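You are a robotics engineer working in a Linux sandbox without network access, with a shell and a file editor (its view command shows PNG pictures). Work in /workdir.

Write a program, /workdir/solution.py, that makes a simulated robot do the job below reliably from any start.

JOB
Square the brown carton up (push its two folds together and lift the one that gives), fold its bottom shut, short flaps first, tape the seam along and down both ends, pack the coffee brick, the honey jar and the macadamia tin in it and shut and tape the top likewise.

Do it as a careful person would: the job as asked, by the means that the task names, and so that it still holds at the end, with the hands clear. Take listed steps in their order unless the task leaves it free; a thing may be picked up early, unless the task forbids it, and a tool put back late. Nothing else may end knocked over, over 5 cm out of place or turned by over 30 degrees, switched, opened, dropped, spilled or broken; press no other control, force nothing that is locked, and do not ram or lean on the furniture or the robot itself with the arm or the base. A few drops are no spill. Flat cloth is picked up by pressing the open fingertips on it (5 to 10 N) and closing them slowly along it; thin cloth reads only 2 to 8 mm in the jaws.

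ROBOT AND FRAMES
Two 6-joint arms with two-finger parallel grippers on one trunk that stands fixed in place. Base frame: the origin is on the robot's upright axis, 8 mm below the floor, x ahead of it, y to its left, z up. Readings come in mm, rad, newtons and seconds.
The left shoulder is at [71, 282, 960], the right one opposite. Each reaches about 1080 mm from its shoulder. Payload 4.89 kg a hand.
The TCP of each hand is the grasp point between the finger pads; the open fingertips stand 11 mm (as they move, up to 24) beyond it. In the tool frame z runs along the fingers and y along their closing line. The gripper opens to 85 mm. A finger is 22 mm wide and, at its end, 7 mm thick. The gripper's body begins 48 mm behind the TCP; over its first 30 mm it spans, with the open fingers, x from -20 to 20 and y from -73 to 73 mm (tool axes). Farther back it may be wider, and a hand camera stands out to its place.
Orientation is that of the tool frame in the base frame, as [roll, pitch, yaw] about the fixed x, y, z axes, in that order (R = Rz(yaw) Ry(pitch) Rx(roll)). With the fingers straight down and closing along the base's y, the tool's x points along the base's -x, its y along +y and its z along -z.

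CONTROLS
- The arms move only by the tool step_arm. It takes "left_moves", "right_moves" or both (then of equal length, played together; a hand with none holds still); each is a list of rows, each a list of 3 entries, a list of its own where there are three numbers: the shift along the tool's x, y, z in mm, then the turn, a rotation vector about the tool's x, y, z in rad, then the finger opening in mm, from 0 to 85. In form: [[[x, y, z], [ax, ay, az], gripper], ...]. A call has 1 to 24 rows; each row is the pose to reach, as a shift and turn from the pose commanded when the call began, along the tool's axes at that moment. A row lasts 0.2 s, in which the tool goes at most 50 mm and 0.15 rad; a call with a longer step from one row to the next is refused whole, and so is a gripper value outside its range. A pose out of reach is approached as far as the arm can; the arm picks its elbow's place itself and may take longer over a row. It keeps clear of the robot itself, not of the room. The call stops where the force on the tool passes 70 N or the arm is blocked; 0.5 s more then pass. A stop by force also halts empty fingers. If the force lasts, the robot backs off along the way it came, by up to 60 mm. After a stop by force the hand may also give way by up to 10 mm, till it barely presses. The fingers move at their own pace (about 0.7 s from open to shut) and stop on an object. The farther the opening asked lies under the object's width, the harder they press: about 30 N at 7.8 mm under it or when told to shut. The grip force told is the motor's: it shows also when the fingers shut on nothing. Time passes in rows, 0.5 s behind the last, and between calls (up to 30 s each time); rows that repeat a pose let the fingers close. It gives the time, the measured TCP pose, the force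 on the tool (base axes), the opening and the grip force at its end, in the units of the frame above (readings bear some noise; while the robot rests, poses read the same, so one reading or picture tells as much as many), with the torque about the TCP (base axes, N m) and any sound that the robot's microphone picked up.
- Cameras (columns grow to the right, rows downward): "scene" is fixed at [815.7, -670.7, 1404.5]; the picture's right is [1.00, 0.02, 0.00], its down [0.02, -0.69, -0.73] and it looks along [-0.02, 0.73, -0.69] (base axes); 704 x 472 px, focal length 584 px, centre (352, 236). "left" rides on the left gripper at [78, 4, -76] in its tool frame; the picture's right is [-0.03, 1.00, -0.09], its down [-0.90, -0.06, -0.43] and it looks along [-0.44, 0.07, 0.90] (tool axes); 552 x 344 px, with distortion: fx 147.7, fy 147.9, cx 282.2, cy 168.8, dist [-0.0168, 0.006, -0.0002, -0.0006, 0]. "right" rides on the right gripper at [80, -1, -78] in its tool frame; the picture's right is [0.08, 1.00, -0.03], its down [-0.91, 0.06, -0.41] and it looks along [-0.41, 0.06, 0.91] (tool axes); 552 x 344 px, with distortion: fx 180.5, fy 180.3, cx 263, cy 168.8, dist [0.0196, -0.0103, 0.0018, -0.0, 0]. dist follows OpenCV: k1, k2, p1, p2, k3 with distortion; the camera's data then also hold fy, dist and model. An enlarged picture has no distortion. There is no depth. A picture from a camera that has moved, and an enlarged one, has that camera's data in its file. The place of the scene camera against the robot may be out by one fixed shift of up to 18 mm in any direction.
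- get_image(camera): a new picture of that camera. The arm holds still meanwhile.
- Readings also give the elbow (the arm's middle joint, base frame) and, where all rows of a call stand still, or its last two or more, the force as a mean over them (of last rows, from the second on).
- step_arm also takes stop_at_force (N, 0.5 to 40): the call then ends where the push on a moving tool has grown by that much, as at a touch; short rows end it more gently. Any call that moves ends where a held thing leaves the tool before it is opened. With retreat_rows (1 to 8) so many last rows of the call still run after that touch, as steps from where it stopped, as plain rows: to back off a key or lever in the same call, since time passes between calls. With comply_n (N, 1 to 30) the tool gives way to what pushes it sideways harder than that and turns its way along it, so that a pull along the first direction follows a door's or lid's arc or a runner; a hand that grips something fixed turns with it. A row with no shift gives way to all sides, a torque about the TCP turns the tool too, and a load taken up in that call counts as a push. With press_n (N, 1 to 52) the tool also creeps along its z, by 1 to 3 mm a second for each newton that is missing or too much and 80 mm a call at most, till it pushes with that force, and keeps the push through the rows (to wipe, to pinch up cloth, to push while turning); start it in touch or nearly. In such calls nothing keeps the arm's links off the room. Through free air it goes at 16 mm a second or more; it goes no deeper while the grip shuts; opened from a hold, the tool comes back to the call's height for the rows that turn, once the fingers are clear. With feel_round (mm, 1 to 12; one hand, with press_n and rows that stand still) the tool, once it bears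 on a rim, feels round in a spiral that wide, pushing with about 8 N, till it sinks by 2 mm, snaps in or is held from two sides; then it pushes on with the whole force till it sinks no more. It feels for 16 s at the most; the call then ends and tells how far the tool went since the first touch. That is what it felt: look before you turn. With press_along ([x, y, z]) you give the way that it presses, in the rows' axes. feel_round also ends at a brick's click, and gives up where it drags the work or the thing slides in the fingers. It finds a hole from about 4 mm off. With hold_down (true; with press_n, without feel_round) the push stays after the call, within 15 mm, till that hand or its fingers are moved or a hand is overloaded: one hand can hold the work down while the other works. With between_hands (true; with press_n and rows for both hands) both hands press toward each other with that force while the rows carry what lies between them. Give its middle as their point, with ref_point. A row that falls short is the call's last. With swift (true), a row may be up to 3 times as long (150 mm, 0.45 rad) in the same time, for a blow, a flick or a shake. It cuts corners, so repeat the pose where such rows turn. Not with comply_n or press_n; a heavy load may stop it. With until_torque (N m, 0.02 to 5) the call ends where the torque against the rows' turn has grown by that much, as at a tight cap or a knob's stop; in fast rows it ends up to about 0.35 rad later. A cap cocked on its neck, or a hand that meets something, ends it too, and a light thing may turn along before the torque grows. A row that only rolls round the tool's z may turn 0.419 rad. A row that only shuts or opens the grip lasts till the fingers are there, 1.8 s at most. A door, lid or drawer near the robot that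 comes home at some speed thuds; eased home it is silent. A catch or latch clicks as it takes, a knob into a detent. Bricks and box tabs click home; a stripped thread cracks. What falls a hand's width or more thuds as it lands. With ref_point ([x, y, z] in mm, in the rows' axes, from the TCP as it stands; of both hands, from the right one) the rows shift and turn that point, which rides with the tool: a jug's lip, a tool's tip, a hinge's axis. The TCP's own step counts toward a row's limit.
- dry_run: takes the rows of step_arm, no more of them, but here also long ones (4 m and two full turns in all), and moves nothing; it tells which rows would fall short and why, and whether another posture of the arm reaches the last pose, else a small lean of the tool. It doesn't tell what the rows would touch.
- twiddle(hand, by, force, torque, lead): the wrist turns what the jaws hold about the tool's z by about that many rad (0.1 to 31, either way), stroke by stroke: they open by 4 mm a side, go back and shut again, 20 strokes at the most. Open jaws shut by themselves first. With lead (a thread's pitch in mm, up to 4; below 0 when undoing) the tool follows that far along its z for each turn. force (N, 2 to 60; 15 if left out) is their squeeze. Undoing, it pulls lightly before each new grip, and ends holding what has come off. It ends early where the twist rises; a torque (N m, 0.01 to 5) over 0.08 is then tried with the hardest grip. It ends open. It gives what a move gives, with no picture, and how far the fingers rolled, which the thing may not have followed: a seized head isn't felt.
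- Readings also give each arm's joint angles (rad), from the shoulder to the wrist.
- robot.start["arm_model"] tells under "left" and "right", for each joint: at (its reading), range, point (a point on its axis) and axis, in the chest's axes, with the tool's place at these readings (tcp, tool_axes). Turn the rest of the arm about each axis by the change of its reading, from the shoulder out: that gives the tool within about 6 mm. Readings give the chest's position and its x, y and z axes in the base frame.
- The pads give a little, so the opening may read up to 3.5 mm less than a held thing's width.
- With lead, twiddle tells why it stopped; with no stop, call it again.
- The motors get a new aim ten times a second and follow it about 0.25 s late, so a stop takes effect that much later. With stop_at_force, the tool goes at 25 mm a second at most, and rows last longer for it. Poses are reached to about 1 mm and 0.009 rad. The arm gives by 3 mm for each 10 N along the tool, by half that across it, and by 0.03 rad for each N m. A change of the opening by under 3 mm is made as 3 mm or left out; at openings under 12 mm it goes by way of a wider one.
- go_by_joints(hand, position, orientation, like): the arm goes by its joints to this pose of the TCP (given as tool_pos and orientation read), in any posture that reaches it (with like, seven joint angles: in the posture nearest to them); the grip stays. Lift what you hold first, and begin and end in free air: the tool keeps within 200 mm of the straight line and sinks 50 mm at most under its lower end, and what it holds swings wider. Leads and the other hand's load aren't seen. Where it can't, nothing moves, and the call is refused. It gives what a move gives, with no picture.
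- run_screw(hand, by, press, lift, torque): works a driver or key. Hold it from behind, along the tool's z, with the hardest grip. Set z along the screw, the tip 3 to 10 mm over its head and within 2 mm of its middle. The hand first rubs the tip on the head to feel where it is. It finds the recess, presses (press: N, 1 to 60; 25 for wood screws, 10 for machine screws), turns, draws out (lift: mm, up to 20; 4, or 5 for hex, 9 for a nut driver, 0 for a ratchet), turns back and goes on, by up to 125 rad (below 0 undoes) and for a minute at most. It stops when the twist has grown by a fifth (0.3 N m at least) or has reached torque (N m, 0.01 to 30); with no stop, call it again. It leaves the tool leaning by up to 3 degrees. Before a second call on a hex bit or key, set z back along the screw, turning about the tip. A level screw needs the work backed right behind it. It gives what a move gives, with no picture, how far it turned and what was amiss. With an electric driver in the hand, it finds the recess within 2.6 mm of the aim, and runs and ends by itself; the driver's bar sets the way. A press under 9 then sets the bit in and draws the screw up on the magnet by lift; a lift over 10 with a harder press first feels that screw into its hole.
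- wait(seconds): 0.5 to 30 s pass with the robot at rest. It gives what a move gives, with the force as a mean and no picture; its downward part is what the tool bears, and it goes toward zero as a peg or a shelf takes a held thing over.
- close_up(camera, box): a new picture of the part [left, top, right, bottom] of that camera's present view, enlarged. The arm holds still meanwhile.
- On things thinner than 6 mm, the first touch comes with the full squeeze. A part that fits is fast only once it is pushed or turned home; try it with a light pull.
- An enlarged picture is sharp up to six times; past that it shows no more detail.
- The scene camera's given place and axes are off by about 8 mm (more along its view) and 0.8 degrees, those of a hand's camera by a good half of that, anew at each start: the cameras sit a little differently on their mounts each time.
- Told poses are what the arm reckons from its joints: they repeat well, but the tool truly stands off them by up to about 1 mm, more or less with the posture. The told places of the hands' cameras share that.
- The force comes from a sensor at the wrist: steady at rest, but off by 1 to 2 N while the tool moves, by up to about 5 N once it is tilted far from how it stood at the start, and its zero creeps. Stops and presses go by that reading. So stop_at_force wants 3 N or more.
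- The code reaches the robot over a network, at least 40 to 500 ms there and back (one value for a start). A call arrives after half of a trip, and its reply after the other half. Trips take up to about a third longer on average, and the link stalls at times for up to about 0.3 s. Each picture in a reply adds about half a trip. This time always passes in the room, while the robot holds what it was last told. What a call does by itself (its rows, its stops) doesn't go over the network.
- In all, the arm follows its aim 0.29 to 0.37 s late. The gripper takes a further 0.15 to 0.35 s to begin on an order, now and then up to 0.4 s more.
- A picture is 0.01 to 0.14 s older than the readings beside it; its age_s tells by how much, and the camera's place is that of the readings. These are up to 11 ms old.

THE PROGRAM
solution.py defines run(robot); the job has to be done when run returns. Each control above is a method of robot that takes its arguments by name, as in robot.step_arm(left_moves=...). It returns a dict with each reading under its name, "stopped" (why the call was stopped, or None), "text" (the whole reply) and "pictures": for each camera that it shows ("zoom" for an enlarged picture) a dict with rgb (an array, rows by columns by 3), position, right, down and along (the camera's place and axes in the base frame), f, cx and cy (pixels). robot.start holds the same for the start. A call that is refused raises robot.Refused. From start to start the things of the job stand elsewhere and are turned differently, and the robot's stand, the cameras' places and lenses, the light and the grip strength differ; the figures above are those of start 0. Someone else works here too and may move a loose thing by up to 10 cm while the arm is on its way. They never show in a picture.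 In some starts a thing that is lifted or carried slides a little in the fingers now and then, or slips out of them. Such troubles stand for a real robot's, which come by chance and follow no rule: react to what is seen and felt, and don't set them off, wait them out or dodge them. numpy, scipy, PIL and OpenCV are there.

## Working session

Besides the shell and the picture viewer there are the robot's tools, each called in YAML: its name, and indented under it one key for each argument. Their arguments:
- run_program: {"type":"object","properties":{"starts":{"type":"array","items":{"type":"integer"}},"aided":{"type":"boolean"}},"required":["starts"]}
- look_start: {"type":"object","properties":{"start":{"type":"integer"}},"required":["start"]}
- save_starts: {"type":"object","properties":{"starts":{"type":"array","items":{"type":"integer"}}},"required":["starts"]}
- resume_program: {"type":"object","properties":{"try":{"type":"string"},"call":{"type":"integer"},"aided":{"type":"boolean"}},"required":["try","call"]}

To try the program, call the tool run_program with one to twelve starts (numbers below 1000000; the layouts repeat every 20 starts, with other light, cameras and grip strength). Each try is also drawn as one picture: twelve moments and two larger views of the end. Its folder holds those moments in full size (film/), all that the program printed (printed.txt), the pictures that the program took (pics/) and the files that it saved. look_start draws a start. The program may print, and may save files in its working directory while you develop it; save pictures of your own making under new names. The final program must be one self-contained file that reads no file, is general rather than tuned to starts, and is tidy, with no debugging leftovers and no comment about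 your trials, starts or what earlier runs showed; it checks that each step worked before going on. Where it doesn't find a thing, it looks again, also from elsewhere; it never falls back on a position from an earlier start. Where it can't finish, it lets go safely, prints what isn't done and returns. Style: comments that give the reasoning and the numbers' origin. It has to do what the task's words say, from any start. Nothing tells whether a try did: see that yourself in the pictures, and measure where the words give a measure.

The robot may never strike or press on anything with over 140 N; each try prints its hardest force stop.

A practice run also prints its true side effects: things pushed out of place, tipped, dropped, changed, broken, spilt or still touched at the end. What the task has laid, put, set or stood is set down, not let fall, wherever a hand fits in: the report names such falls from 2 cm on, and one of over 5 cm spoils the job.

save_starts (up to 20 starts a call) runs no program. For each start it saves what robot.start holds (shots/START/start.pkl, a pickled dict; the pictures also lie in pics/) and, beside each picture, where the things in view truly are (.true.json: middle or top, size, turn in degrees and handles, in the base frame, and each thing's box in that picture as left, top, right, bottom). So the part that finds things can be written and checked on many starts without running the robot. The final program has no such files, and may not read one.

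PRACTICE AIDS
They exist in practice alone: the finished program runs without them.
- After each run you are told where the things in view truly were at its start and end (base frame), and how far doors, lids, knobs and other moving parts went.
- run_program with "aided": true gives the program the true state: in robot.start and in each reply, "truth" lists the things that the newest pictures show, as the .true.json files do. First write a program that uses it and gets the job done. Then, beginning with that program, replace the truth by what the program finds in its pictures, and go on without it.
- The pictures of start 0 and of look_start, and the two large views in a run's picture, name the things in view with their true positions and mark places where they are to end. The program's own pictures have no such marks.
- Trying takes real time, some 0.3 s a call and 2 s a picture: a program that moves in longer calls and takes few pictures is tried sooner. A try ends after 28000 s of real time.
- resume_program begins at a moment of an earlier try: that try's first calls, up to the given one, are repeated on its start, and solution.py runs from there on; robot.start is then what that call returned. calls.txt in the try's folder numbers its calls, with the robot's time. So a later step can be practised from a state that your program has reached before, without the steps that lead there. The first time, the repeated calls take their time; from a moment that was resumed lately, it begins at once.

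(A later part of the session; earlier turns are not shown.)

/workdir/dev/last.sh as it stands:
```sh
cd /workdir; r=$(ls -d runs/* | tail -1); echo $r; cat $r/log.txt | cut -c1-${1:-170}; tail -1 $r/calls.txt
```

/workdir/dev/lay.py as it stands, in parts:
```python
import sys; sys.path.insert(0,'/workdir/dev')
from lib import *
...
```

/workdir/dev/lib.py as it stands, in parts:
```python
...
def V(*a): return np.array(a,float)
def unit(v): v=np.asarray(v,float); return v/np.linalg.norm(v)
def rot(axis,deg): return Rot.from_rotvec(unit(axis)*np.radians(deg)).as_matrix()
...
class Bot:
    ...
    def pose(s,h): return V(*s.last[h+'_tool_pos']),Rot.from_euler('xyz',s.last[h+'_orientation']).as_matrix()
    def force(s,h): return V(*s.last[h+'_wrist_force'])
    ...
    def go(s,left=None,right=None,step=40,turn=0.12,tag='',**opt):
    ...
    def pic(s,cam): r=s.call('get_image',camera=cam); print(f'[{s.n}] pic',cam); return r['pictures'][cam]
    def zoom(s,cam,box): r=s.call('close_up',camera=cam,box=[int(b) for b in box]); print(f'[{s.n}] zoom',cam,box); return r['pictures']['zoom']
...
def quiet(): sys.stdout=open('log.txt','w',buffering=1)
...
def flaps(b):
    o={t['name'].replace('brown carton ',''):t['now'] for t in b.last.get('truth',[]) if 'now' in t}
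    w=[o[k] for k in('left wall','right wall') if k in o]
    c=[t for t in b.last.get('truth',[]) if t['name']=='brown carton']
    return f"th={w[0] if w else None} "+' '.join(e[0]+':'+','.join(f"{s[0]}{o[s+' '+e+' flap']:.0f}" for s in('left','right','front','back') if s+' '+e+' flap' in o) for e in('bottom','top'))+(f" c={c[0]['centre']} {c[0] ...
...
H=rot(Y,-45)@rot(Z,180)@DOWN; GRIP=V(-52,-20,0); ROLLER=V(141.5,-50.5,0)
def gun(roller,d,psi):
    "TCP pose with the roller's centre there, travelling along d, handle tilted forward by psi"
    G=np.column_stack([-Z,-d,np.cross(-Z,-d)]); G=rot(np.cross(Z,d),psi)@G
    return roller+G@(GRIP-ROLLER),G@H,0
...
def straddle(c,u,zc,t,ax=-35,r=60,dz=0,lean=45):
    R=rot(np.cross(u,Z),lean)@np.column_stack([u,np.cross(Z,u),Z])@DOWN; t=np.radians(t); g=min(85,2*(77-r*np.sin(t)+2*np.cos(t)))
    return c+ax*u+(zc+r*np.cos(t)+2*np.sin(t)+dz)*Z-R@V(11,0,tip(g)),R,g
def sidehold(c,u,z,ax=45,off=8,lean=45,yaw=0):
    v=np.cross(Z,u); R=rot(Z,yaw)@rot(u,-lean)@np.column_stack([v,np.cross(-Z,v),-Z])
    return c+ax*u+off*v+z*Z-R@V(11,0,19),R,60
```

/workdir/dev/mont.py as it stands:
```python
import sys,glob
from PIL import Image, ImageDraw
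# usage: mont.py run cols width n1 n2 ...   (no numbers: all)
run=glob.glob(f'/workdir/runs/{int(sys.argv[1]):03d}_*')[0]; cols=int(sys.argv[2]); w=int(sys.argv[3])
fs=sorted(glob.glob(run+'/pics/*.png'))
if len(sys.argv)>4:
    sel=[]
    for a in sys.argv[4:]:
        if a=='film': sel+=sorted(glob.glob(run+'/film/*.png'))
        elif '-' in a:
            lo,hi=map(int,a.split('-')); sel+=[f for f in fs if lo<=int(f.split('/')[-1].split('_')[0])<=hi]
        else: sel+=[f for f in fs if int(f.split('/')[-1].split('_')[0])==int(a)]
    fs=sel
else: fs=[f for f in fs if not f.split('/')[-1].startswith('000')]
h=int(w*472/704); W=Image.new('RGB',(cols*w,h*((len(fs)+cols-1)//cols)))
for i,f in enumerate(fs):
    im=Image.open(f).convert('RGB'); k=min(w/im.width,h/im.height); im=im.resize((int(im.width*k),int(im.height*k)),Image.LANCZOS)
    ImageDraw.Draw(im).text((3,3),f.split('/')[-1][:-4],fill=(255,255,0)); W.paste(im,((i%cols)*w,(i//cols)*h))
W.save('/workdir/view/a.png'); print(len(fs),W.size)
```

View /workdir/view/a.png

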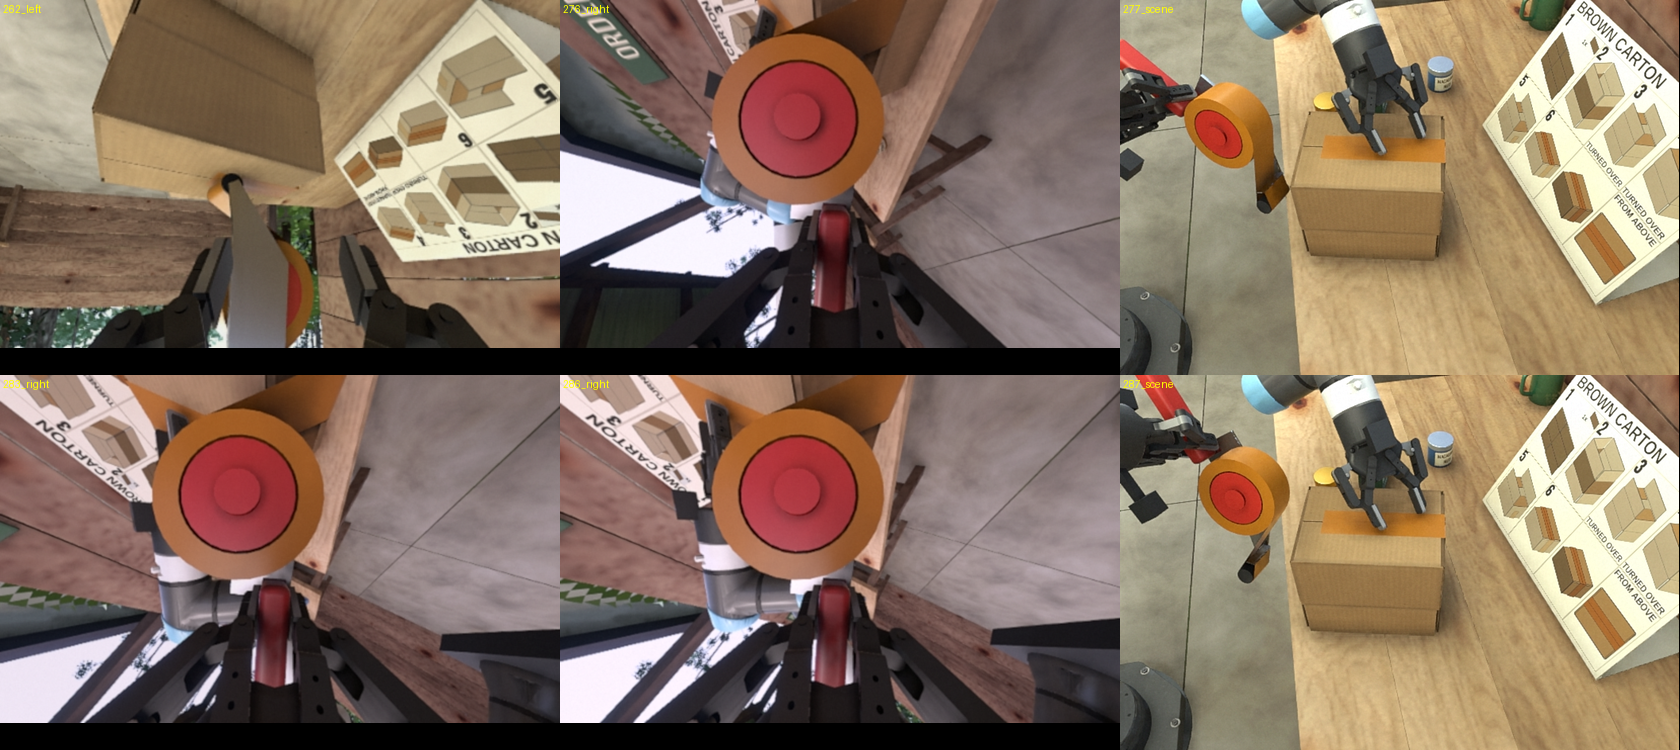

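```bash
cd /workdir && cat >> dev/lib.py <<'E'
def gunf(roller,d,psi,F):
    "commanded pose that leaves the roller at its true place under the force F"
    p,R,_=gun(roller,d,psi); r=unit(roller-p); w=F+V(0,0,-1.6)
    return gun(roller-0.5*F-1.3*(w-r*(r@w)),d,psi)
def rep(b,s):
    ex=[l for l in b.last['text'].split('\n') if l.strip() and not l.startswith(('time_s','left','right','chest','stops so far','stopped in','truth'))]
    print(b.n,s,flaps(b),'FL',b.force('left'),'FR',b.force('right'),ex or '')
E
cat > solution.py <<'E'
import sys; sys.path.insert(0,'/workdir/dev')
from lib import *
def run(robot):
    quiet()
    b=Bot(robot); b.g={'left':34,'right':0}; zt=732; b.verbose=False
    c=V(788,-156,zt); u=rot(Z,-14)@X; v=np.cross(Z,u)
    P=lambda a,z,psi,F:gunf(c+a*u+z*Z,-u,psi,F)
    b.go(left=[straddle(c,u,178,90,-80,dz=80)]); rep(b,'left off')
    b.go(left=[sidehold(c,u,260,0,150,yaw=35)])
    N=10
    b.go(right=[P(20,192.3,5,N*Z)],step=12); rep(b,20)
    b.go(right=[P(-55,192.3,45,N*Z)],step=12); rep(b,-55)
    b.go(left=[sidehold(c,u,200,yaw=35)]); b.go(left=[sidehold(c,u,167,yaw=35)],step=6); rep(b,'side')
    b.go(right=[P(-80,192.3,58,N*Z)],step=8); rep(b,-80)
    b.go(right=[P(-105,192.3,70,N*Z)],step=8); rep(b,-105)
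    for t in(15,30,45,60,75,90):
        n=rot(np.cross(u,Z),t)@Z
        b.go(right=[P(-108+13*n@u,179.3+13*n[2],70,N*n)],step=3); rep(b,t)
    for z in(165,150,135,120):
        b.go(right=[P(-121,z,70,-N*u)],step=6); rep(b,z)
    b.pic('right'); b.pic('scene')
    for psi in(60,55,50,45,40,35,30):
        b.go(right=[P(-121,z,psi,-N*u)],step=6); rep(b,psi)
        if np.linalg.norm(b.force('right'))>20 or 'snap' in b.last['text']: break
    b.pic('right'); b.pic('scene')
    for a in(-130,-150,-180,-210):
        b.go(right=[P(a,z,psi,0*Z)],step=6); rep(b,a)
    b.pic('right'); b.pic('scene')
E
```

```text
(no output)
```

resume_program:
  try: "028_start11"
  call: 209
  aided: true

```text
start 11: the program ran to its end; ended at 424 s after 35 calls; force stops 0; side effects: farm carton back bottom is still touched; farm carton front bottom is still touched; farm gun is still touched; picture: runs/030_start11/film.png
truly, at the start (base frame, mm): brown carton middle [839.0, -120.0, 734.0], turned -87.0 degrees; coffee brick middle [837.0, 145.0, 757.0], turned 69.0 degrees; brown carton inside top [794.0, -122.0, 811.0], turned -87.0 degrees; honey jar middle [736.0, 98.0, 765.0], turned -69.0 degrees; macadamia tin middle [984.0, 182.0, 761.0], turned 29.0 degrees; brown carton back bottom flap middle [758.0, -274.0, 743.0], turned to 0.0 degrees (shut 90.0, open 0.0); brown carton right bottom flap middle [764.0, -304.0, 737.0], turned to -0.0 degrees (shut 90.0, open 0.0); brown carton back wall middle [847.0, -270.0, 743.0], turned to 178.0 degrees (shut 90.0, open 0.0); brown carton front bottom flap middle [750.0, -125.0, 734.0], turned to 0.0 degrees (shut 90.0, open 0.0); brown carton right wall middle [848.0, -300.0, 737.0], turned to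 2.0 degrees (shut 90.0, open 0.0); brown carton left bottom flap middle [753.0, -94.0, 740.0], turned to 0.0 degrees (shut 90.0, open 0.0); brown carton left wall middle [837.0, -90.0, 740.0], turned to 2.0 degrees (shut 90.0, open 0.0); brown carton right top flap middle [933.0, -295.0, 737.0], turned to -0.0 degrees (shut 90.0, open 0.0); brown carton back top flap middle [936.0, -265.0, 743.0], turned to 0.0 degrees (shut 90.0, open 0.0)
truly, at the end (base frame, mm): brown carton middle [778.0, -232.0, 859.0], turned -13.0 degrees; coffee brick middle [837.0, 145.0, 757.0], turned 69.0 degrees; brown carton inside top [795.0, -158.0, 903.0], turned -13.0 degrees; honey jar middle [736.0, 98.0, 765.0], turned -69.0 degrees; macadamia tin middle [984.0, 182.0, 761.0], turned 29.0 degrees; brown carton right bottom flap middle [862.0, -173.0, 905.0], turned to 90.0 degrees (shut 90.0, open 0.0); brown carton back bottom flap middle [804.0, -120.0, 909.0], turned to 90.3 degrees (shut 90.0, open 0.0); brown carton front bottom flap middle [787.0, -195.0, 909.0], turned to 90.3 degrees (shut 90.0, open 0.0); red tape gun middle [555.0, -111.0, 994.0], turned -45.0 degrees; brown carton right wall middle [900.0, -181.0, 859.0], turned to 90.0 degrees (shut 90.0, open 0.0); brown carton back wall middle [812.0, -82.0, 859.0], turned to 90.0 degrees (shut 90.0, open 0.0); brown carton left bottom flap middle [728.0, -142.0, 905.0], turned to 90.0 degrees (shut 90.0, open 0.0); brown carton left wall middle [691.0, -134.0, 859.0], turned to 90.0 degrees (shut 90.0, open 0.0); brown carton right top flap middle [900.0, -181.0, 774.0], turned to 0.0 degrees (shut 90.0, open 0.0); brown carton front top flap middle [778.0, -232.0, 770.0], turned to 0.2 degrees (shut 90.0,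 open 0.0); brown carton left top flap middle [691.0, -134.0, 774.0], turned to -0.0 degrees (shut 90.0, open 0.0)
truly, parts that move: brown carton back bottom flap turns from 90 (shut) to 0 (open) degrees: 0 at the start, 0 to 90.3 on the way, 90.3 at the end; brown carton right bottom flap turns from 90 (shut) to 0 (open) degrees: -0 at the start, -0 to 90 on the way, 90 at the end; brown carton back wall turns from 90 (shut) to 0 (open) degrees: 178 at the start, 90 to 178 on the way, 90 at the end; brown carton front bottom flap turns from 90 (shut) to 0 (open) degrees: 0 at the start, 0 to 90.3 on the way, 90.3 at the end; brown carton right wall turns from 90 (shut) to 0 (open) degrees: 2 at the start, 2 to 90 on the way, 90 at the end; brown carton left bottom flap turns from 90 (shut) to 0 (open) degrees: 0 at the start, 0 to 90 on the way, 90 at the end; brown carton left wall turns from 90 (shut) to 0 (open) degrees: 2 at the start, 2 to 90 on the way, 90 at the end; brown carton right top flap turns from 90 (shut) to 0 (open) degrees: -0 at the start, -0 to -0 on the way, 0 at the end
```

```bash
cd /workdir && sh dev/last.sh 260 && python3 dev/mont.py 30 3 560
```

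```text
runs/030_start11
1 left off th=89.9 b:l90,r90,f90,b90 t:l-0,r0,f1 c=[769.0, -230.0, 859.0] -14.0/90 FL [1.3 1.3 0.3] FR [ 1.7  0.8 -3.9] 
3 20 th=89.9 b:l90,r90,f90,b90 t:l-0,r0,f1 c=[769.0, -230.0, 859.0] -14.0/90 FL [ 0.5  1.  -0.1] FR [0.7 2.1 6.8] 
4 -55 th=89.9 b:l90,r90,f90,b90 t:l-0,r0,f2 c=[768.0, -231.0, 859.0] -14.0/90 FL [ 0.4  0.9 -0.4] FR [ 0.3 -1.4  1.4] ['heard: rip, rip']
6 side th=89.9 b:l90,r90,f90,b90 t:l-0,r0,f0 c=[769.0, -230.0, 859.0] -14.0/90 FL [ 0.   0.8 16.7] FR [-0.3 -0.9  2.7] 
7 -80 th=89.9 b:l90,r90,f90,b90 t:l-0,r0,f0 c=[769.0, -230.0, 859.0] -14.0/90 FL [ 0.   0.7 16.7] FR [-0.1 -1.1  2.2] 
8 -105 th=89.9 b:l90,r90,f90,b90 t:l-0,r0,f0 c=[769.0, -230.0, 859.0] -14.0/90 FL [ 0.2  1.1 16.7] FR [-1.4 -1.1  3.3] 
9 15 th=89.9 b:l90,r90,f90,b90 t:l-0,r0,f0 c=[769.0, -230.0, 859.0] -14.0/90 FL [ 0.3  0.7 16.7] FR [-6.6  0.3  2.4] 
10 30 th=89.9 b:l90,r90,f90,b90 t:l-0,r0,f0 c=[769.0, -230.0, 859.0] -14.0/90 FL [ 0.4  0.8 16.6] FR [-3.9 -0.4 -0.1] 
11 45 th=89.9 b:l90,r90,f90,b90 t:l-0,r0,f0 c=[769.0, -230.0, 859.0] -14.0/90 FL [ 0.1  0.9 16.5] FR [-3.4 -0.9 -0.8] 
12 60 th=89.9 b:l90,r90,f90,b90 t:l-0,r0,f0 c=[769.0, -230.0, 859.0] -14.0/90 FL [-0.1  0.9 16.9] FR [-3.1 -1.  -1.5] 
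13 75 th=89.9 b:l90,r90,f90,b90 t:l-0,r0,f0 c=[769.0, -230.0, 859.0] -14.0/90 FL [ 0.   0.7 17. ] FR [-3.9 -0.6 -2.2] 
14 90 th=89.9 b:l90,r90,f90,b90 t:l-0,r0,f0 c=[769.0, -230.0, 859.0] -14.0/90 FL [-0.6  0.8 16.3] FR [-4.2 -0.8 -1.9] 
15 165 th=89.9 b:l90,r90,f90,b90 t:l-0,r0,f0 c=[769.0, -230.0, 859.0] -14.0/90 FL [ 2.1 -0.4 15.8] FR [-14.7   2.2   9.4] 
16 150 th=89.9 b:l90,r90,f90,b90 t:l-0,r0,f0 c=[771.0, -230.0, 859.0] -14.0/90 FL [ 5.9 -2.4 15.1] FR [-20.2   6.1  12.4] 
17 135 th=90.0 b:l90,r90,f90,b90 t:l-0,r0,f0 c=[777.0, -232.0, 859.0] -13.0/90 FL [ 7.7 -3.4 14. ] FR [-18.6   5.4  10.5] 
18 120 th=90.0 b:l90,r90,f90,b90 t:l-0,r0,f0 c=[778.0, -233.0, 859.0] -13.0/90 FL [ 5.6 -1.1 16.5] FR [-3.4  1.2  5.9] 
[19] pic right
[20] pic scene
21 60 th=90.0 b:l90,r90,f90,b90 t:l-0,r0,f0 c=[779.0, -233.0, 859.0] -13.0/90 FL [ 5.5 -0.9 16. ] FR [-2.4 -0.2  3.4] 
22 55 th=90.0 b:l90,r90,f90,b90 t:l-0,r0,f0 c=[779.0, -233.0, 859.0] -13.0/90 FL [ 5.5 -0.9 16.4] FR [-2.3  0.7  4.7] 
23 50 th=90.0 b:l90,r90,f90,b90 t:l-0,r0,f0 c=[778.0, -233.0, 859.0] -13.0/90 FL [ 5.7 -1.2 16.1] FR [-2.1  0.5  5.4] 
24 45 th=90.0 b:l90,r90,f90,b90 t:l-0,r0,f0 c=[778.0, -233.0, 859.0] -13.0/90 FL [ 5.4 -1.  15.9] FR [-2.   0.7  5.9] 
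25 40 th=90.0 b:l90,r90,f90,b90 t:l-0,r0,f0 c=[778.0, -233.0, 859.0] -13.0/90 FL [ 5.5 -1.1 16.4] FR [-2.1  1.   5.8] 
26 35 th=90.0 b:l90,r90,f90,b90 t:l-0,r0,f0 c=[778.0, -233.0, 859.0] -13.0/90 FL [ 5.3 -1.1 16. ] FR [-2.   1.3  7.3] 
27 30 th=90.0 b:l90,r90,f90,b90 t:l-0,r0,f0 c=[778.0, -233.0, 859.0] -13.0/90 FL [ 5.1 -1.2 16.5] FR [-0.2  0.5  7.4] 
[28] pic right
[29] pic scene
30 -130 th=90.0 b:l90,r90,f90,b90 t:l-0,r0,f0 c=[778.0, -233.0, 859.0] -13.0/90 FL [ 5.  -0.8 16.2] FR [1.2 0.5 5.9] 
31 -150 th=90.0 b:l90,r90,f90,b90 t:l-0,r0,f0 c=[778.0, -232.0, 859.0] -13.0/90 FL [ 5.2 -0.7 16.4] FR [ 1.4 -0.1  5.6] 
32 -180 th=90.0 b:l90,r90,f90,b90 t:l-0,r0,f0 c=[778.0, -232.0, 859.0] -13.0/90 FL [ 4.4 -0.8 16.5] FR [ 0.9 -0.3 -3.8] ['heard: snap']
33 -210 th=90.0 b:l90,r90,f90,b90 t:l-0,r0,f0 c=[778.0, -232.0, 859.0] -13.0/90 FL [ 4.  -0.5 16.8] FR [-0.1 -0.2 -3.9] 
[34] pic right
[35] pic scene
244 423.4 s get_image
6 (1680, 750)
```

View /workdir/view/a.png

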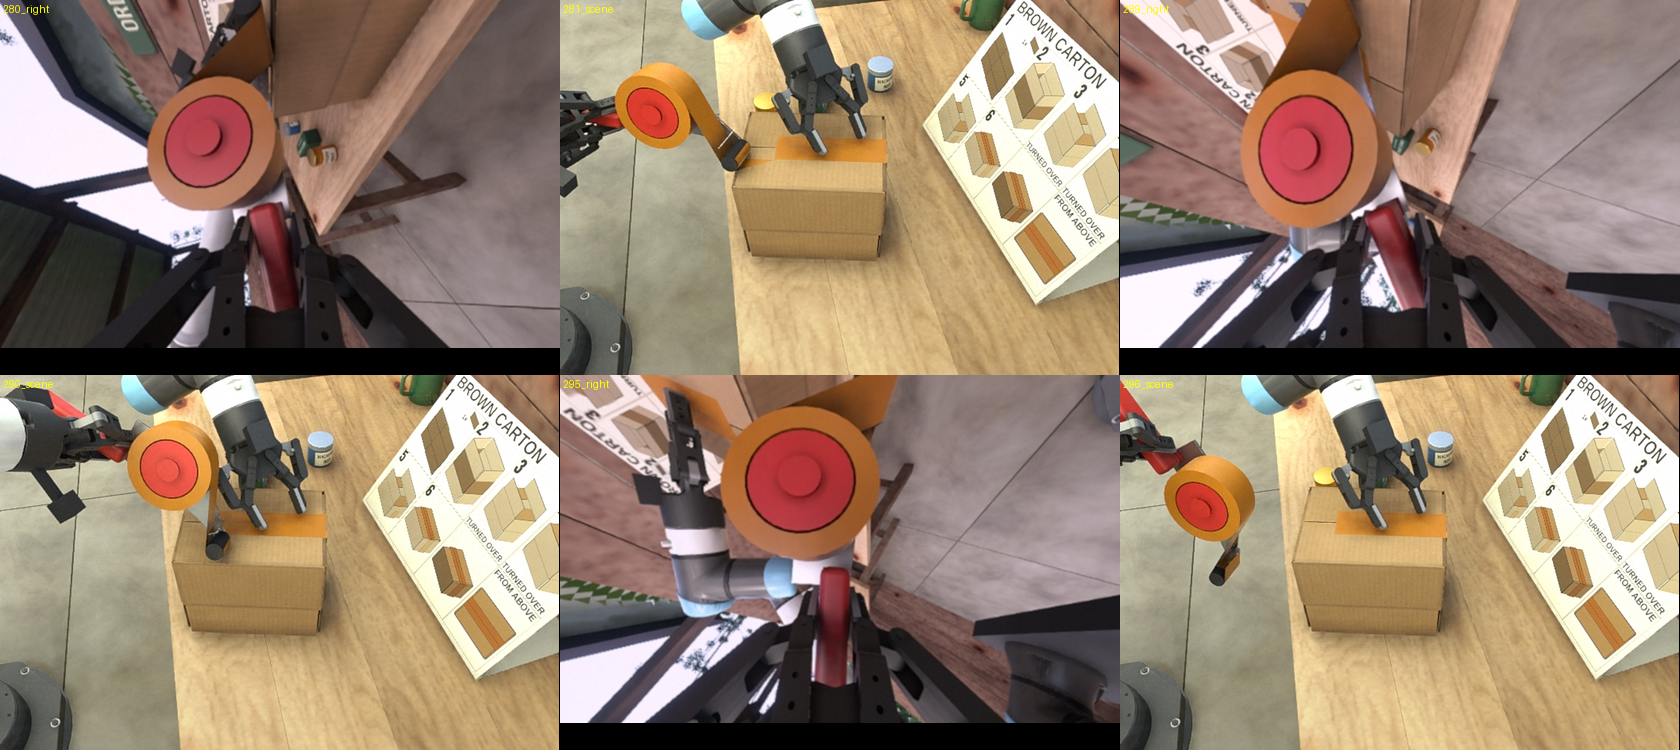

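```bash
cd /workdir && cat runs/028_start11/log.txt | cut -c1-8,75-200 | head -12; cat runs/027_start11/log.txt | cut -c1-12,75-200 | head -12; cat > solution.py <<'E'
import sys; sys.path.insert(0,'/workdir/dev')
from lib import *
def run(robot):
    quiet()
    b=Bot(robot); b.g={'left':34,'right':0}; zt=732; b.verbose=False
    c=V(788,-156,zt); u=rot(Z,-14)@X; v=np.cross(Z,u); B=np.array([u,v,Z])
    def rp(s):
        h=[l[7:] for l in b.last['text'].split('\n') if l.startswith('heard')]
        print(b.n,s,B@b.force('right')+4.3*Z,np.round(B@b.last['right_torque']*10,1),b.last['right_grip_width'],h or '')
    P=lambda a,z,psi,F:gunf(c+a*u+z*Z,-u,psi,F)
    b.go(left=[straddle(c,u,178,90,-80,dz=80)])
    b.go(left=[sidehold(c,u,260,0,150,yaw=35)])
    a=20
    for N in(6,6,6,4,4,4,3,3,3,2,2,2):
        b.go(right=[P(a,192.3,5,N*Z),P(a-6,192.3,5,N*Z)],step=3); a-=6; rp((a,N))
    b.zoom('scene',[180,100,440,280])
    for psi in(15,25,35,45,55,65):
        b.go(right=[P(a,192.3,psi,5*Z)],step=6); 
        b.go(right=[P(a-8,192.3,psi,5*Z)],step=3); a-=8; rp((a,psi))
    b.zoom('scene',[180,100,440,280]); b.pic('right')
    print([t for t in b.last['truth'] if 'gun' in t['name']])
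    for dz in(5,10,20,30,40,50,60,80):
        b.go(right=[P(a,192.3+dz,psi,0*Z)],step=6); rp(dz)
        if dz==20: b.zoom('scene',[180,100,440,280])
    b.zoom('scene',[180,100,440,280])
E
```

```text
1 163 th/90 FL [ 3.9  1.1 26.7] FR [ 6.2 -0.4 -5.4] ['heard: rip']
2 176 th/90 FL [ 3.8  0.8 26.9] FR [ 6.3 -0.6 -5.2] 
3 (115, ] -14.0/90 FL [ 4.   1.4 26.7] FR [ 4.5 -0.7 -3.1] ['heard: rip']
4 (114, ] -14.0/90 FL [ 4.6  0.8 26.3] FR [ 3.5  0.  -0.7] 
5 (111, ] -14.0/90 FL [ 3.6  0.9 26.2] FR [ 3.5 -0.1 -3.3] 
6 (106, ] -14.0/90 FL [ 4.2  1.  26.4] FR [ 6.1 -0.9 -1.4] 
7 20 th=90 FL [ 5.   1.  26.2] FR [2.2 0.4 4. ] ['heard: rip, rip']
1 hold th=890/90 FL [ 4.   1.5 26.2] FR [ 3.9  0.1 -4.5] 
3 (5, 116) t-14.0/90 FL [ 4.2  0.8 26.8] FR [ 6.4  0.2 -3.8] ['heard: rip']
4 up th=89.990 FL [ 4.1  1.  26.3] FR [ 5.2 -0.5 -4.9] ['heard: rip']
[5] pic righ
[6] pic scen
```

resume_program:
  try: "028_start11"
  call: 209
  aided: true

```text
start 11: the program ran to its end; ended at 427 s after 39 calls; force stops 0; side effects: farm gun is still touched; picture: runs/031_start11/film.png
truly, at the start (base frame, mm): brown carton middle [839.0, -120.0, 734.0], turned -87.0 degrees; coffee brick middle [837.0, 145.0, 757.0], turned 69.0 degrees; brown carton inside top [794.0, -122.0, 811.0], turned -87.0 degrees; honey jar middle [736.0, 98.0, 765.0], turned -69.0 degrees; macadamia tin middle [984.0, 182.0, 761.0], turned 29.0 degrees; brown carton back bottom flap middle [758.0, -274.0, 743.0], turned to 0.0 degrees (shut 90.0, open 0.0); brown carton right bottom flap middle [764.0, -304.0, 737.0], turned to -0.0 degrees (shut 90.0, open 0.0); brown carton back wall middle [847.0, -270.0, 743.0], turned to 178.0 degrees (shut 90.0, open 0.0); brown carton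 front bottom flap middle [750.0, -125.0, 734.0], turned to 0.0 degrees (shut 90.0, open 0.0); brown carton right wall middle [848.0, -300.0, 737.0], turned to 2.0 degrees (shut 90.0, open 0.0); brown carton left bottom flap middle [753.0, -94.0, 740.0], turned to 0.0 degrees (shut 90.0, open 0.0); brown carton left wall middle [837.0, -90.0, 740.0], turned to 2.0 degrees (shut 90.0, open 0.0); brown carton right top flap middle [933.0, -295.0, 737.0], turned to -0.0 degrees (shut 90.0, open 0.0); brown carton back top flap middle [936.0, -265.0, 743.0], turned to 0.0 degrees (shut 90.0, open 0.0)
truly, at the end (base frame, mm): brown carton middle [769.0, -230.0, 859.0], turned -14.0 degrees; coffee brick middle [837.0, 145.0, 757.0], turned 69.0 degrees; brown carton inside top [787.0, -156.0, 903.0], turned -14.0 degrees; honey jar middle [736.0, 98.0, 765.0], turned -69.0 degrees; macadamia tin middle [984.0, 182.0, 761.0], turned 29.0 degrees; red tape gun middle [588.0, -104.0, 1107.0], turned -14.0 degrees; brown carton back bottom flap middle [797.0, -118.0, 909.0], turned to 90.3 degrees (shut 90.0, open 0.0); brown carton back wall middle [806.0, -81.0, 859.0], turned to 90.1 degrees (shut 90.0, open 0.0); brown carton left bottom flap middle [721.0, -139.0, 905.0], turned to 90.0 degrees (shut 90.0, open 0.0); brown carton right bottom flap middle [854.0, -173.0, 905.0], turned to 90.0 degrees (shut 90.0, open 0.0); brown carton front bottom flap middle [778.0, -193.0, 909.0], turned to 90.3 degrees (shut 90.0, open 0.0); brown carton left wall middle [684.0, -130.0, 859.0], turned to 89.9 degrees (shut 90.0, open 0.0); brown carton right wall middle [891.0, -182.0, 859.0], turned to 89.9 degrees (shut 90.0, open 0.0); brown carton left top flap middle [684.0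, -130.0, 774.0], turned to -0.0 degrees (shut 90.0, open 0.0); brown carton right top flap middle [891.0, -182.0, 774.0], turned to 0.0 degrees (shut 90.0, open 0.0); brown carton front top flap middle [769.0, -230.0, 770.0], turned to 1.1 degrees (shut 90.0, open 0.0)
truly, parts that move: brown carton back bottom flap turns from 90 (shut) to 0 (open) degrees: 0 at the start, 0 to 90.3 on the way, 90.3 at the end; brown carton right bottom flap turns from 90 (shut) to 0 (open) degrees: -0 at the start, -0 to 90 on the way, 90 at the end; brown carton back wall turns from 90 (shut) to 0 (open) degrees: 178 at the start, 90.1 to 178 on the way, 90.1 at the end; brown carton front bottom flap turns from 90 (shut) to 0 (open) degrees: 0 at the start, 0 to 90.3 on the way, 90.3 at the end; brown carton right wall turns from 90 (shut) to 0 (open) degrees: 2 at the start, 2 to 89.9 on the way, 89.9 at the end; brown carton left bottom flap turns from 90 (shut) to 0 (open) degrees: 0 at the start, 0 to 90 on the way, 90 at the end; brown carton left wall turns from 90 (shut) to 0 (open) degrees: 2 at the start, 2 to 89.9 on the way, 89.9 at the end; brown carton right top flap turns from 90 (shut) to 0 (open) degrees: -0 at the start, -0 to -0 on the way, 0 at the end
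```

```bash
cd /workdir && sh dev/last.sh 400 && python3 dev/mont.py 31 3 560
```

```text
runs/031_start11
3 (14, 6) [1.8 1.3 6.2] [-1.5  0.7  0.8] 21.9 
4 (8, 6) [2.6 1.3 9.1] [-1.3  0.8  1.3] 21.9 
5 (2, 6) [2.3 0.6 8.7] [-1.5  0.8  1.3] 21.9 
6 (-4, 4) [2.1 1.2 6.9] [-2.1  0.9  1.1] 21.9 ['rip']
7 (-10, 4) [2.  1.  6.3] [-0.9  0.8  1.1] 21.9 
8 (-16, 4) [2.1 0.3 7.4] [-0.5  0.8  1. ] 21.9 
9 (-22, 3) [2.1 1.1 6.4] [-1.8  0.7  1.1] 21.9 ['rip']
10 (-28, 3) [1.9 0.9 6.7] [-1.3  0.6  0.8] 21.9 
11 (-34, 3) [2.2 1.1 7.5] [-1.7  1.   1.2] 21.9 ['rip']
12 (-40, 2) [1.7 0.4 7. ] [-1.3  0.8  0.8] 21.9 
13 (-46, 2) [2.2 0.6 7.9] [-2.   0.9  1.2] 21.9 
14 (-52, 2) [2.1 0.9 7.8] [-2.8  0.9  1.1] 21.9 ['rip']
[15] zoom scene [180, 100, 440, 280]
17 (-60, 15) [1.3 0.6 9. ] [-1.8 -2.9 -0.1] 21.9 
19 (-68, 25) [1.2 0.8 9. ] [-0.5 -5.8  0.2] 21.9 
21 (-76, 35) [ 0.8 -0.9  8.6] [-1.5 -7.  -0.7] 21.9 ['rip']
23 (-84, 45) [ 0.8 -0.5  7. ] [-0.7 -7.7  0. ] 21.9 
25 (-92, 55) [-0.3 -1.   6.7] [-0.3 -9.4 -0.9] 21.9 ['rip']
27 (-100, 65) [-0.  -1.5  6.6] [-0.3 -9.8 -0.2] 21.9 
[28] zoom scene [180, 100, 440, 280]
[29] pic right
[{'name': 'red tape gun', 'centre': [586.0, -103.0, 1024.0], 'size': [307.0, 125.0, 58.0], 'yaw': -14.0, 'tilt': 90, 'foot_top_z': [907.0, 1141.0], 'handles': [[496.0, -81.0, 1044.0]]}]
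30 5 [-1.4 -0.9 -0.5] [ 0.4  0.6 -1. ] 21.9 
31 10 [-1.1 -1.6 -0.6] [ 0.7  0.8 -0.2] 21.9 
32 20 [-1.8 -1.  -0.1] [-0.1  0.9 -1.3] 21.9 
[33] zoom scene [180, 100, 440, 280]
34 30 [-1.2 -1.  -1. ] [ 0.6  0.4 -0.6] 21.9 
35 40 [-1.6 -0.8 -0.7] [ 0.4  0.4 -1.3] 21.9 
36 50 [-1.9 -1.1 -0.3] [ 0.1  0.7 -1.2] 21.9 
37 60 [-1.3 -0.9  0. ] [-0.3  1.2 -0.9] 21.9 
38 80 [-1.4 -1.2 -1. ] [ 0.8  0.2 -0.7] 21.9 
[39] zoom scene [180, 100, 440, 280]
248 427.3 s close_up
5 (1680, 750)
```

View /workdir/view/a.png

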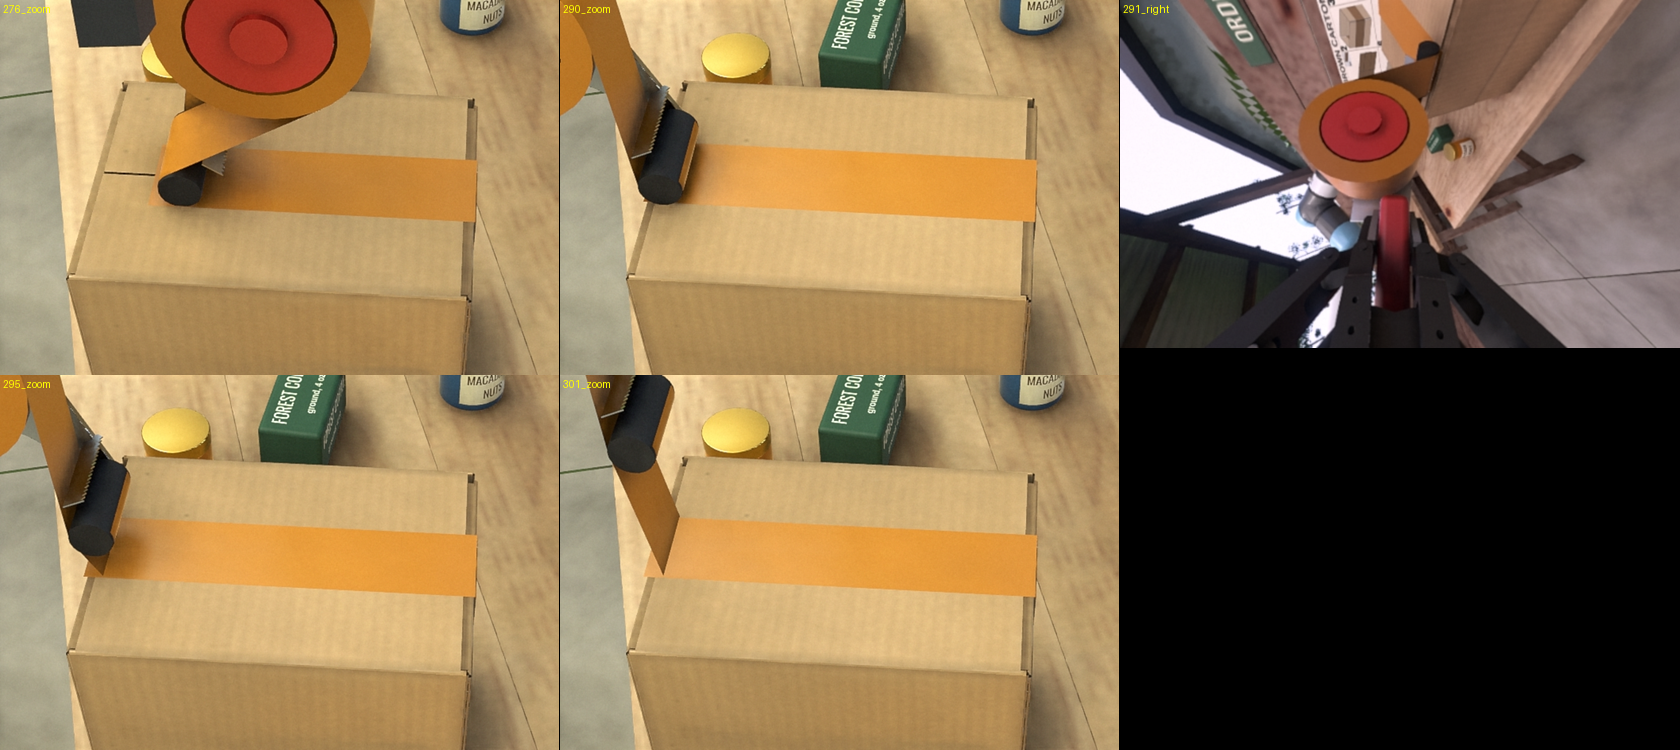

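```bash
cd /workdir
cat > solution.py <<'E'
import sys; sys.path.insert(0,'/workdir/dev')
from lib import *
def run(robot):
    quiet()
    b=Bot(robot); b.g={'left':34,'right':0}; zt=732; b.verbose=False
    c=V(788,-156,zt); u=rot(Z,-14)@X; v=np.cross(Z,u); B=np.array([u,v,Z])
    def rp(s):
        h=[l[7:] for l in b.last['text'].split('\n') if l.startswith('heard')]
        p,R=b.pose('right'); r=B@(p+R@H.T@(ROLLER-GRIP)-c)
        print(b.n,s,r,B@b.force('right')+4.3*Z,np.round(B@b.last['right_torque']*10,1),B@b.force('left'),b.T['brown carton']['centre'],h or '')
    P=lambda a,z,psi:gun(c+a*u+z*Z,-u,psi)
    b.go(left=[straddle(c,u,178,90,-80,dz=80)])
    b.go(left=[sidehold(c,u,260,0,150,yaw=35)])
    b.go(right=[P(20,189,5),P(-100,189,20)],step=8); rp('top')
    b.go(left=[sidehold(c,u,200,20,50,yaw=20)]); b.go(left=[sidehold(c,u,166,20,50,yaw=20)],step=6); rp('side')
    for w in((-102,197,25),(-115,196,50),(-127,188,70),(-132,168,80)):
        b.go(right=[P(*w)],step=20); rp(w)
    b.go(right=[P(-112,168,80)],step=3,stop_at_force=5); rp('touch')
    p,R=b.pose('right'); a=u@(p+R@H.T@(ROLLER-GRIP)-c)+3
    for z in(168,155,140,122):
        b.go(right=[P(a,z,80)],step=6); rp(z)
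    b.pic('right'); b.zoom('scene',[100,80,400,290])
    for psi in(70,60,50,45,40,35,30):
        b.go(right=[P(a-1,z,psi)],step=12); rp(psi)
        if np.linalg.norm(b.force('right'))>14 or 'snap' in b.last['text']: break
    b.pic('right');  b.zoom('scene',[100,80,400,290])
    for a in(-130,-150,-180,-210):
        b.go(right=[P(a,z,psi)],step=12); rp(a)
    b.go(right=[P(a,z,75)],step=20)
    b.pic('right'); b.pic('scene')
E
```

```text
(no output)
```

resume_program:
  try: "028_start11"
  call: 209
  aided: true

```text
start 11: the program ran to its end; ended at 417 s after 31 calls; force stops 0; side effects: farm carton back bottom is still touched; farm gun is still touched; picture: runs/032_start11/film.png
truly, at the start (base frame, mm): brown carton middle [839.0, -120.0, 734.0], turned -87.0 degrees; coffee brick middle [837.0, 145.0, 757.0], turned 69.0 degrees; brown carton inside top [794.0, -122.0, 811.0], turned -87.0 degrees; honey jar middle [736.0, 98.0, 765.0], turned -69.0 degrees; macadamia tin middle [984.0, 182.0, 761.0], turned 29.0 degrees; brown carton back bottom flap middle [758.0, -274.0, 743.0], turned to 0.0 degrees (shut 90.0, open 0.0); brown carton right bottom flap middle [764.0, -304.0, 737.0], turned to -0.0 degrees (shut 90.0, open 0.0); brown carton back wall middle [847.0, -270.0, 743.0], turned to 178.0 degrees (shut 90.0, open 0.0); brown carton front bottom flap middle [750.0, -125.0, 734.0], turned to 0.0 degrees (shut 90.0, open 0.0); brown carton right wall middle [848.0, -300.0, 737.0], turned to 2.0 degrees (shut 90.0, open 0.0); brown carton left bottom flap middle [753.0, -94.0, 740.0], turned to 0.0 degrees (shut 90.0, open 0.0); brown carton left wall middle [837.0, -90.0, 740.0], turned to 2.0 degrees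 (shut 90.0, open 0.0); brown carton right top flap middle [933.0, -295.0, 737.0], turned to -0.0 degrees (shut 90.0, open 0.0); brown carton back top flap middle [936.0, -265.0, 743.0], turned to 0.0 degrees (shut 90.0, open 0.0)
truly, at the end (base frame, mm): brown carton middle [772.0, -231.0, 859.0], turned -13.0 degrees; coffee brick middle [837.0, 145.0, 757.0], turned 69.0 degrees; brown carton inside top [790.0, -156.0, 903.0], turned -13.0 degrees; honey jar middle [736.0, 98.0, 765.0], turned -69.0 degrees; macadamia tin middle [984.0, 182.0, 761.0], turned 29.0 degrees; brown carton back bottom flap middle [799.0, -119.0, 909.0], turned to 90.3 degrees (shut 90.0, open 0.0); brown carton back wall middle [808.0, -81.0, 859.0], turned to 90.1 degrees (shut 90.0, open 0.0); brown carton right bottom flap middle [857.0, -172.0, 905.0], turned to 90.0 degrees (shut 90.0, open 0.0); red tape gun middle [464.0, -73.0, 937.0], turned -14.0 degrees; brown carton front bottom flap middle [781.0, -194.0, 909.0], turned to 90.2 degrees (shut 90.0, open 0.0); brown carton left bottom flap middle [723.0, -140.0, 905.0], turned to 90.0 degrees (shut 90.0, open 0.0); brown carton right wall middle [894.0, -181.0, 859.0], turned to 89.9 degrees (shut 90.0, open 0.0); brown carton left wall middle [686.0, -131.0, 859.0], turned to 89.9 degrees (shut 90.0, open 0.0); brown carton right top flap middle [894.0, -181.0, 774.0], turned to 0.0 degrees (shut 90.0, open 0.0); brown carton left top flap middle [686.0, -131.0, 774.0], turned to -0.0 degrees (shut 90.0, open 0.0); brown carton front top flap middle [772.0, -230.0, 770.0], turned to 0.9 degrees (shut 90.0, open 0.0)
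truly, parts that move: brown carton back bottom flap turns from 90 (shut) to 0 (open) degrees: 0 at the start, 0 to 90.3 on the way, 90.3 at the end; brown carton right bottom flap turns from 90 (shut) to 0 (open) degrees: -0 at the start, -0 to 90 on the way, 90 at the end; brown carton back wall turns from 90 (shut) to 0 (open) degrees: 178 at the start, 90.1 to 178 on the way, 90.1 at the end; brown carton front bottom flap turns from 90 (shut) to 0 (open) degrees: 0 at the start, 0 to 90.3 on the way, 90.2 at the end; brown carton right wall turns from 90 (shut) to 0 (open) degrees: 2 at the start, 2 to 89.9 on the way, 89.9 at the end; brown carton left bottom flap turns from 90 (shut) to 0 (open) degrees: 0 at the start, 0 to 90 on the way, 90 at the end; brown carton left wall turns from 90 (shut) to 0 (open) degrees: 2 at the start, 2 to 89.9 on the way, 89.9 at the end; brown carton right top flap turns from 90 (shut) to 0 (open) degrees: -0 at the start, -0 to -0 on the way, 0 at the end
```

```bash
cd /workdir && sh dev/last.sh 400 && python3 dev/mont.py 32 3 560
```

```text
runs/032_start11
3 top [-95.2  -0.3 192.8] [ 1.8 -0.2  7.8] [-0.1 -3.4  0.8] [0.3 1.1 0. ] [768.0, -230.0, 859.0] ['rip, rip, rip']
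5 side [-96.2   0.  192.7] [ 1.6 -0.   7.2] [ 0.  -3.   1.2] [ 0.1 -0.3 20.1] [769.0, -231.0, 859.0] 
6 (-102, 197, 25) [-102.     0.3  196.2] [0.5 0.1 0. ] [-0.7  1.4  0.2] [-1.1  0.6 21.5] [769.0, -230.0, 859.0] 
7 (-115, 196, 50) [-114.2   -0.8  195.1] [-0.8 -1.1  0.8] [-0.6  1.7 -0.2] [-0.6  0.5 21.1] [769.0, -230.0, 859.0] 
8 (-127, 188, 70) [-126.1   -0.4  187.6] [-1.1 -1.6  0.8] [-0.9  2.1 -0.1] [-0.9  0.3 22. ] [769.0, -230.0, 859.0] 
9 (-132, 168, 80) [-131.6   -1.2  167.6] [-0.6 -1.9  0.6] [-1.   2.2  1. ] [ 0.1 -0.2 21.2] [769.0, -230.0, 859.0] 
10 touch [-121.    -0.8  166.3] [-2.1 -1.6  0.1] [-0.6  2.3  0.1] [0.6 1.2 3. ] [769.0, -230.0, 859.0] ['rip']
11 168 [-119.1    0.6  167.5] [-4.2 -2.1  0.3] [-0.9  3.2 -0.5] [2.  1.1 3.4] [771.0, -231.0, 859.0] 
12 155 [-118.7    0.8  156.5] [-4.8 -1.6  1.1] [-1.2  3.3 -0.7] [1.8 0.6 3.5] [772.0, -231.0, 859.0] 
13 140 [-118.5    0.9  141.5] [-4.2 -1.2  1.1] [-1.3  3.3 -0.4] [2.1 0.7 3.4] [772.0, -231.0, 859.0] 
14 122 [-118.4    1.6  123.1] [-4.  -1.4  0.9] [-1.1  3.4  0.4] [2.  1.  3.1] [772.0, -231.0, 859.0] 
[15] pic right
[16] zoom scene [100, 80, 400, 290]
17 70 [-119.9    0.7  123.4] [-1.5 -1.  -0.7] [ 0.5  0.6 -1. ] [1.5 1.3 3.5] [772.0, -231.0, 859.0] 
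18 60 [-119.8    0.4  123.6] [-1.  -0.6  0.3] [-0.7  1.4 -1.3] [1.2 1.5 3.8] [772.0, -231.0, 859.0] 
19 50 [-119.7    1.1  123.2] [-0.9 -0.6 -0.4] [ 0.   0.8 -0.8] [1.9 1.1 3.6] [772.0, -231.0, 859.0] 
20 45 [-119.     0.   123.4] [-1.1 -0.9  0. ] [ 0.1  0.8 -0.8] [1.4 1.2 3.7] [772.0, -231.0, 859.0] 
21 40 [-119.7    0.3  123.6] [-1.2  0.2  0.2] [-1.   0.7 -1.7] [0.8 1.2 3.8] [772.0, -231.0, 859.0] 
22 35 [-119.1    0.8  124. ] [-0.2 -0.7 -0.4] [ 0.2  1.1 -0.2] [1.4 1.3 3.8] [772.0, -231.0, 859.0] ['snap']
[23] pic right
[24] zoom scene [100, 80, 400, 290]
25 -130 [-131.    -0.1  123.5] [ 0.2  0.  -0.3] [-0.3  1.4 -0.1] [1.4 1.1 3.3] [772.0, -231.0, 859.0] 
26 -150 [-152.     0.2  122.8] [ 0.2 -0.  -0.8] [0.3 1.  0. ] [1.4 1.3 3.7] [772.0, -231.0, 859.0] 
27 -180 [-181.6   -0.4  123.3] [0.3 0.2 0. ] [-0.7  1.8  0. ] [1.6 1.6 3.8] [772.0, -231.0, 859.0] 
28 -210 [-211.7    0.2  123. ] [0.5 0.  0.2] [-0.7  2.   0.3] [1.3 1.4 3.5] [772.0, -231.0, 859.0] 
[30] pic right
[31] pic scene
240 417.2 s get_image
6 (1680, 750)
```

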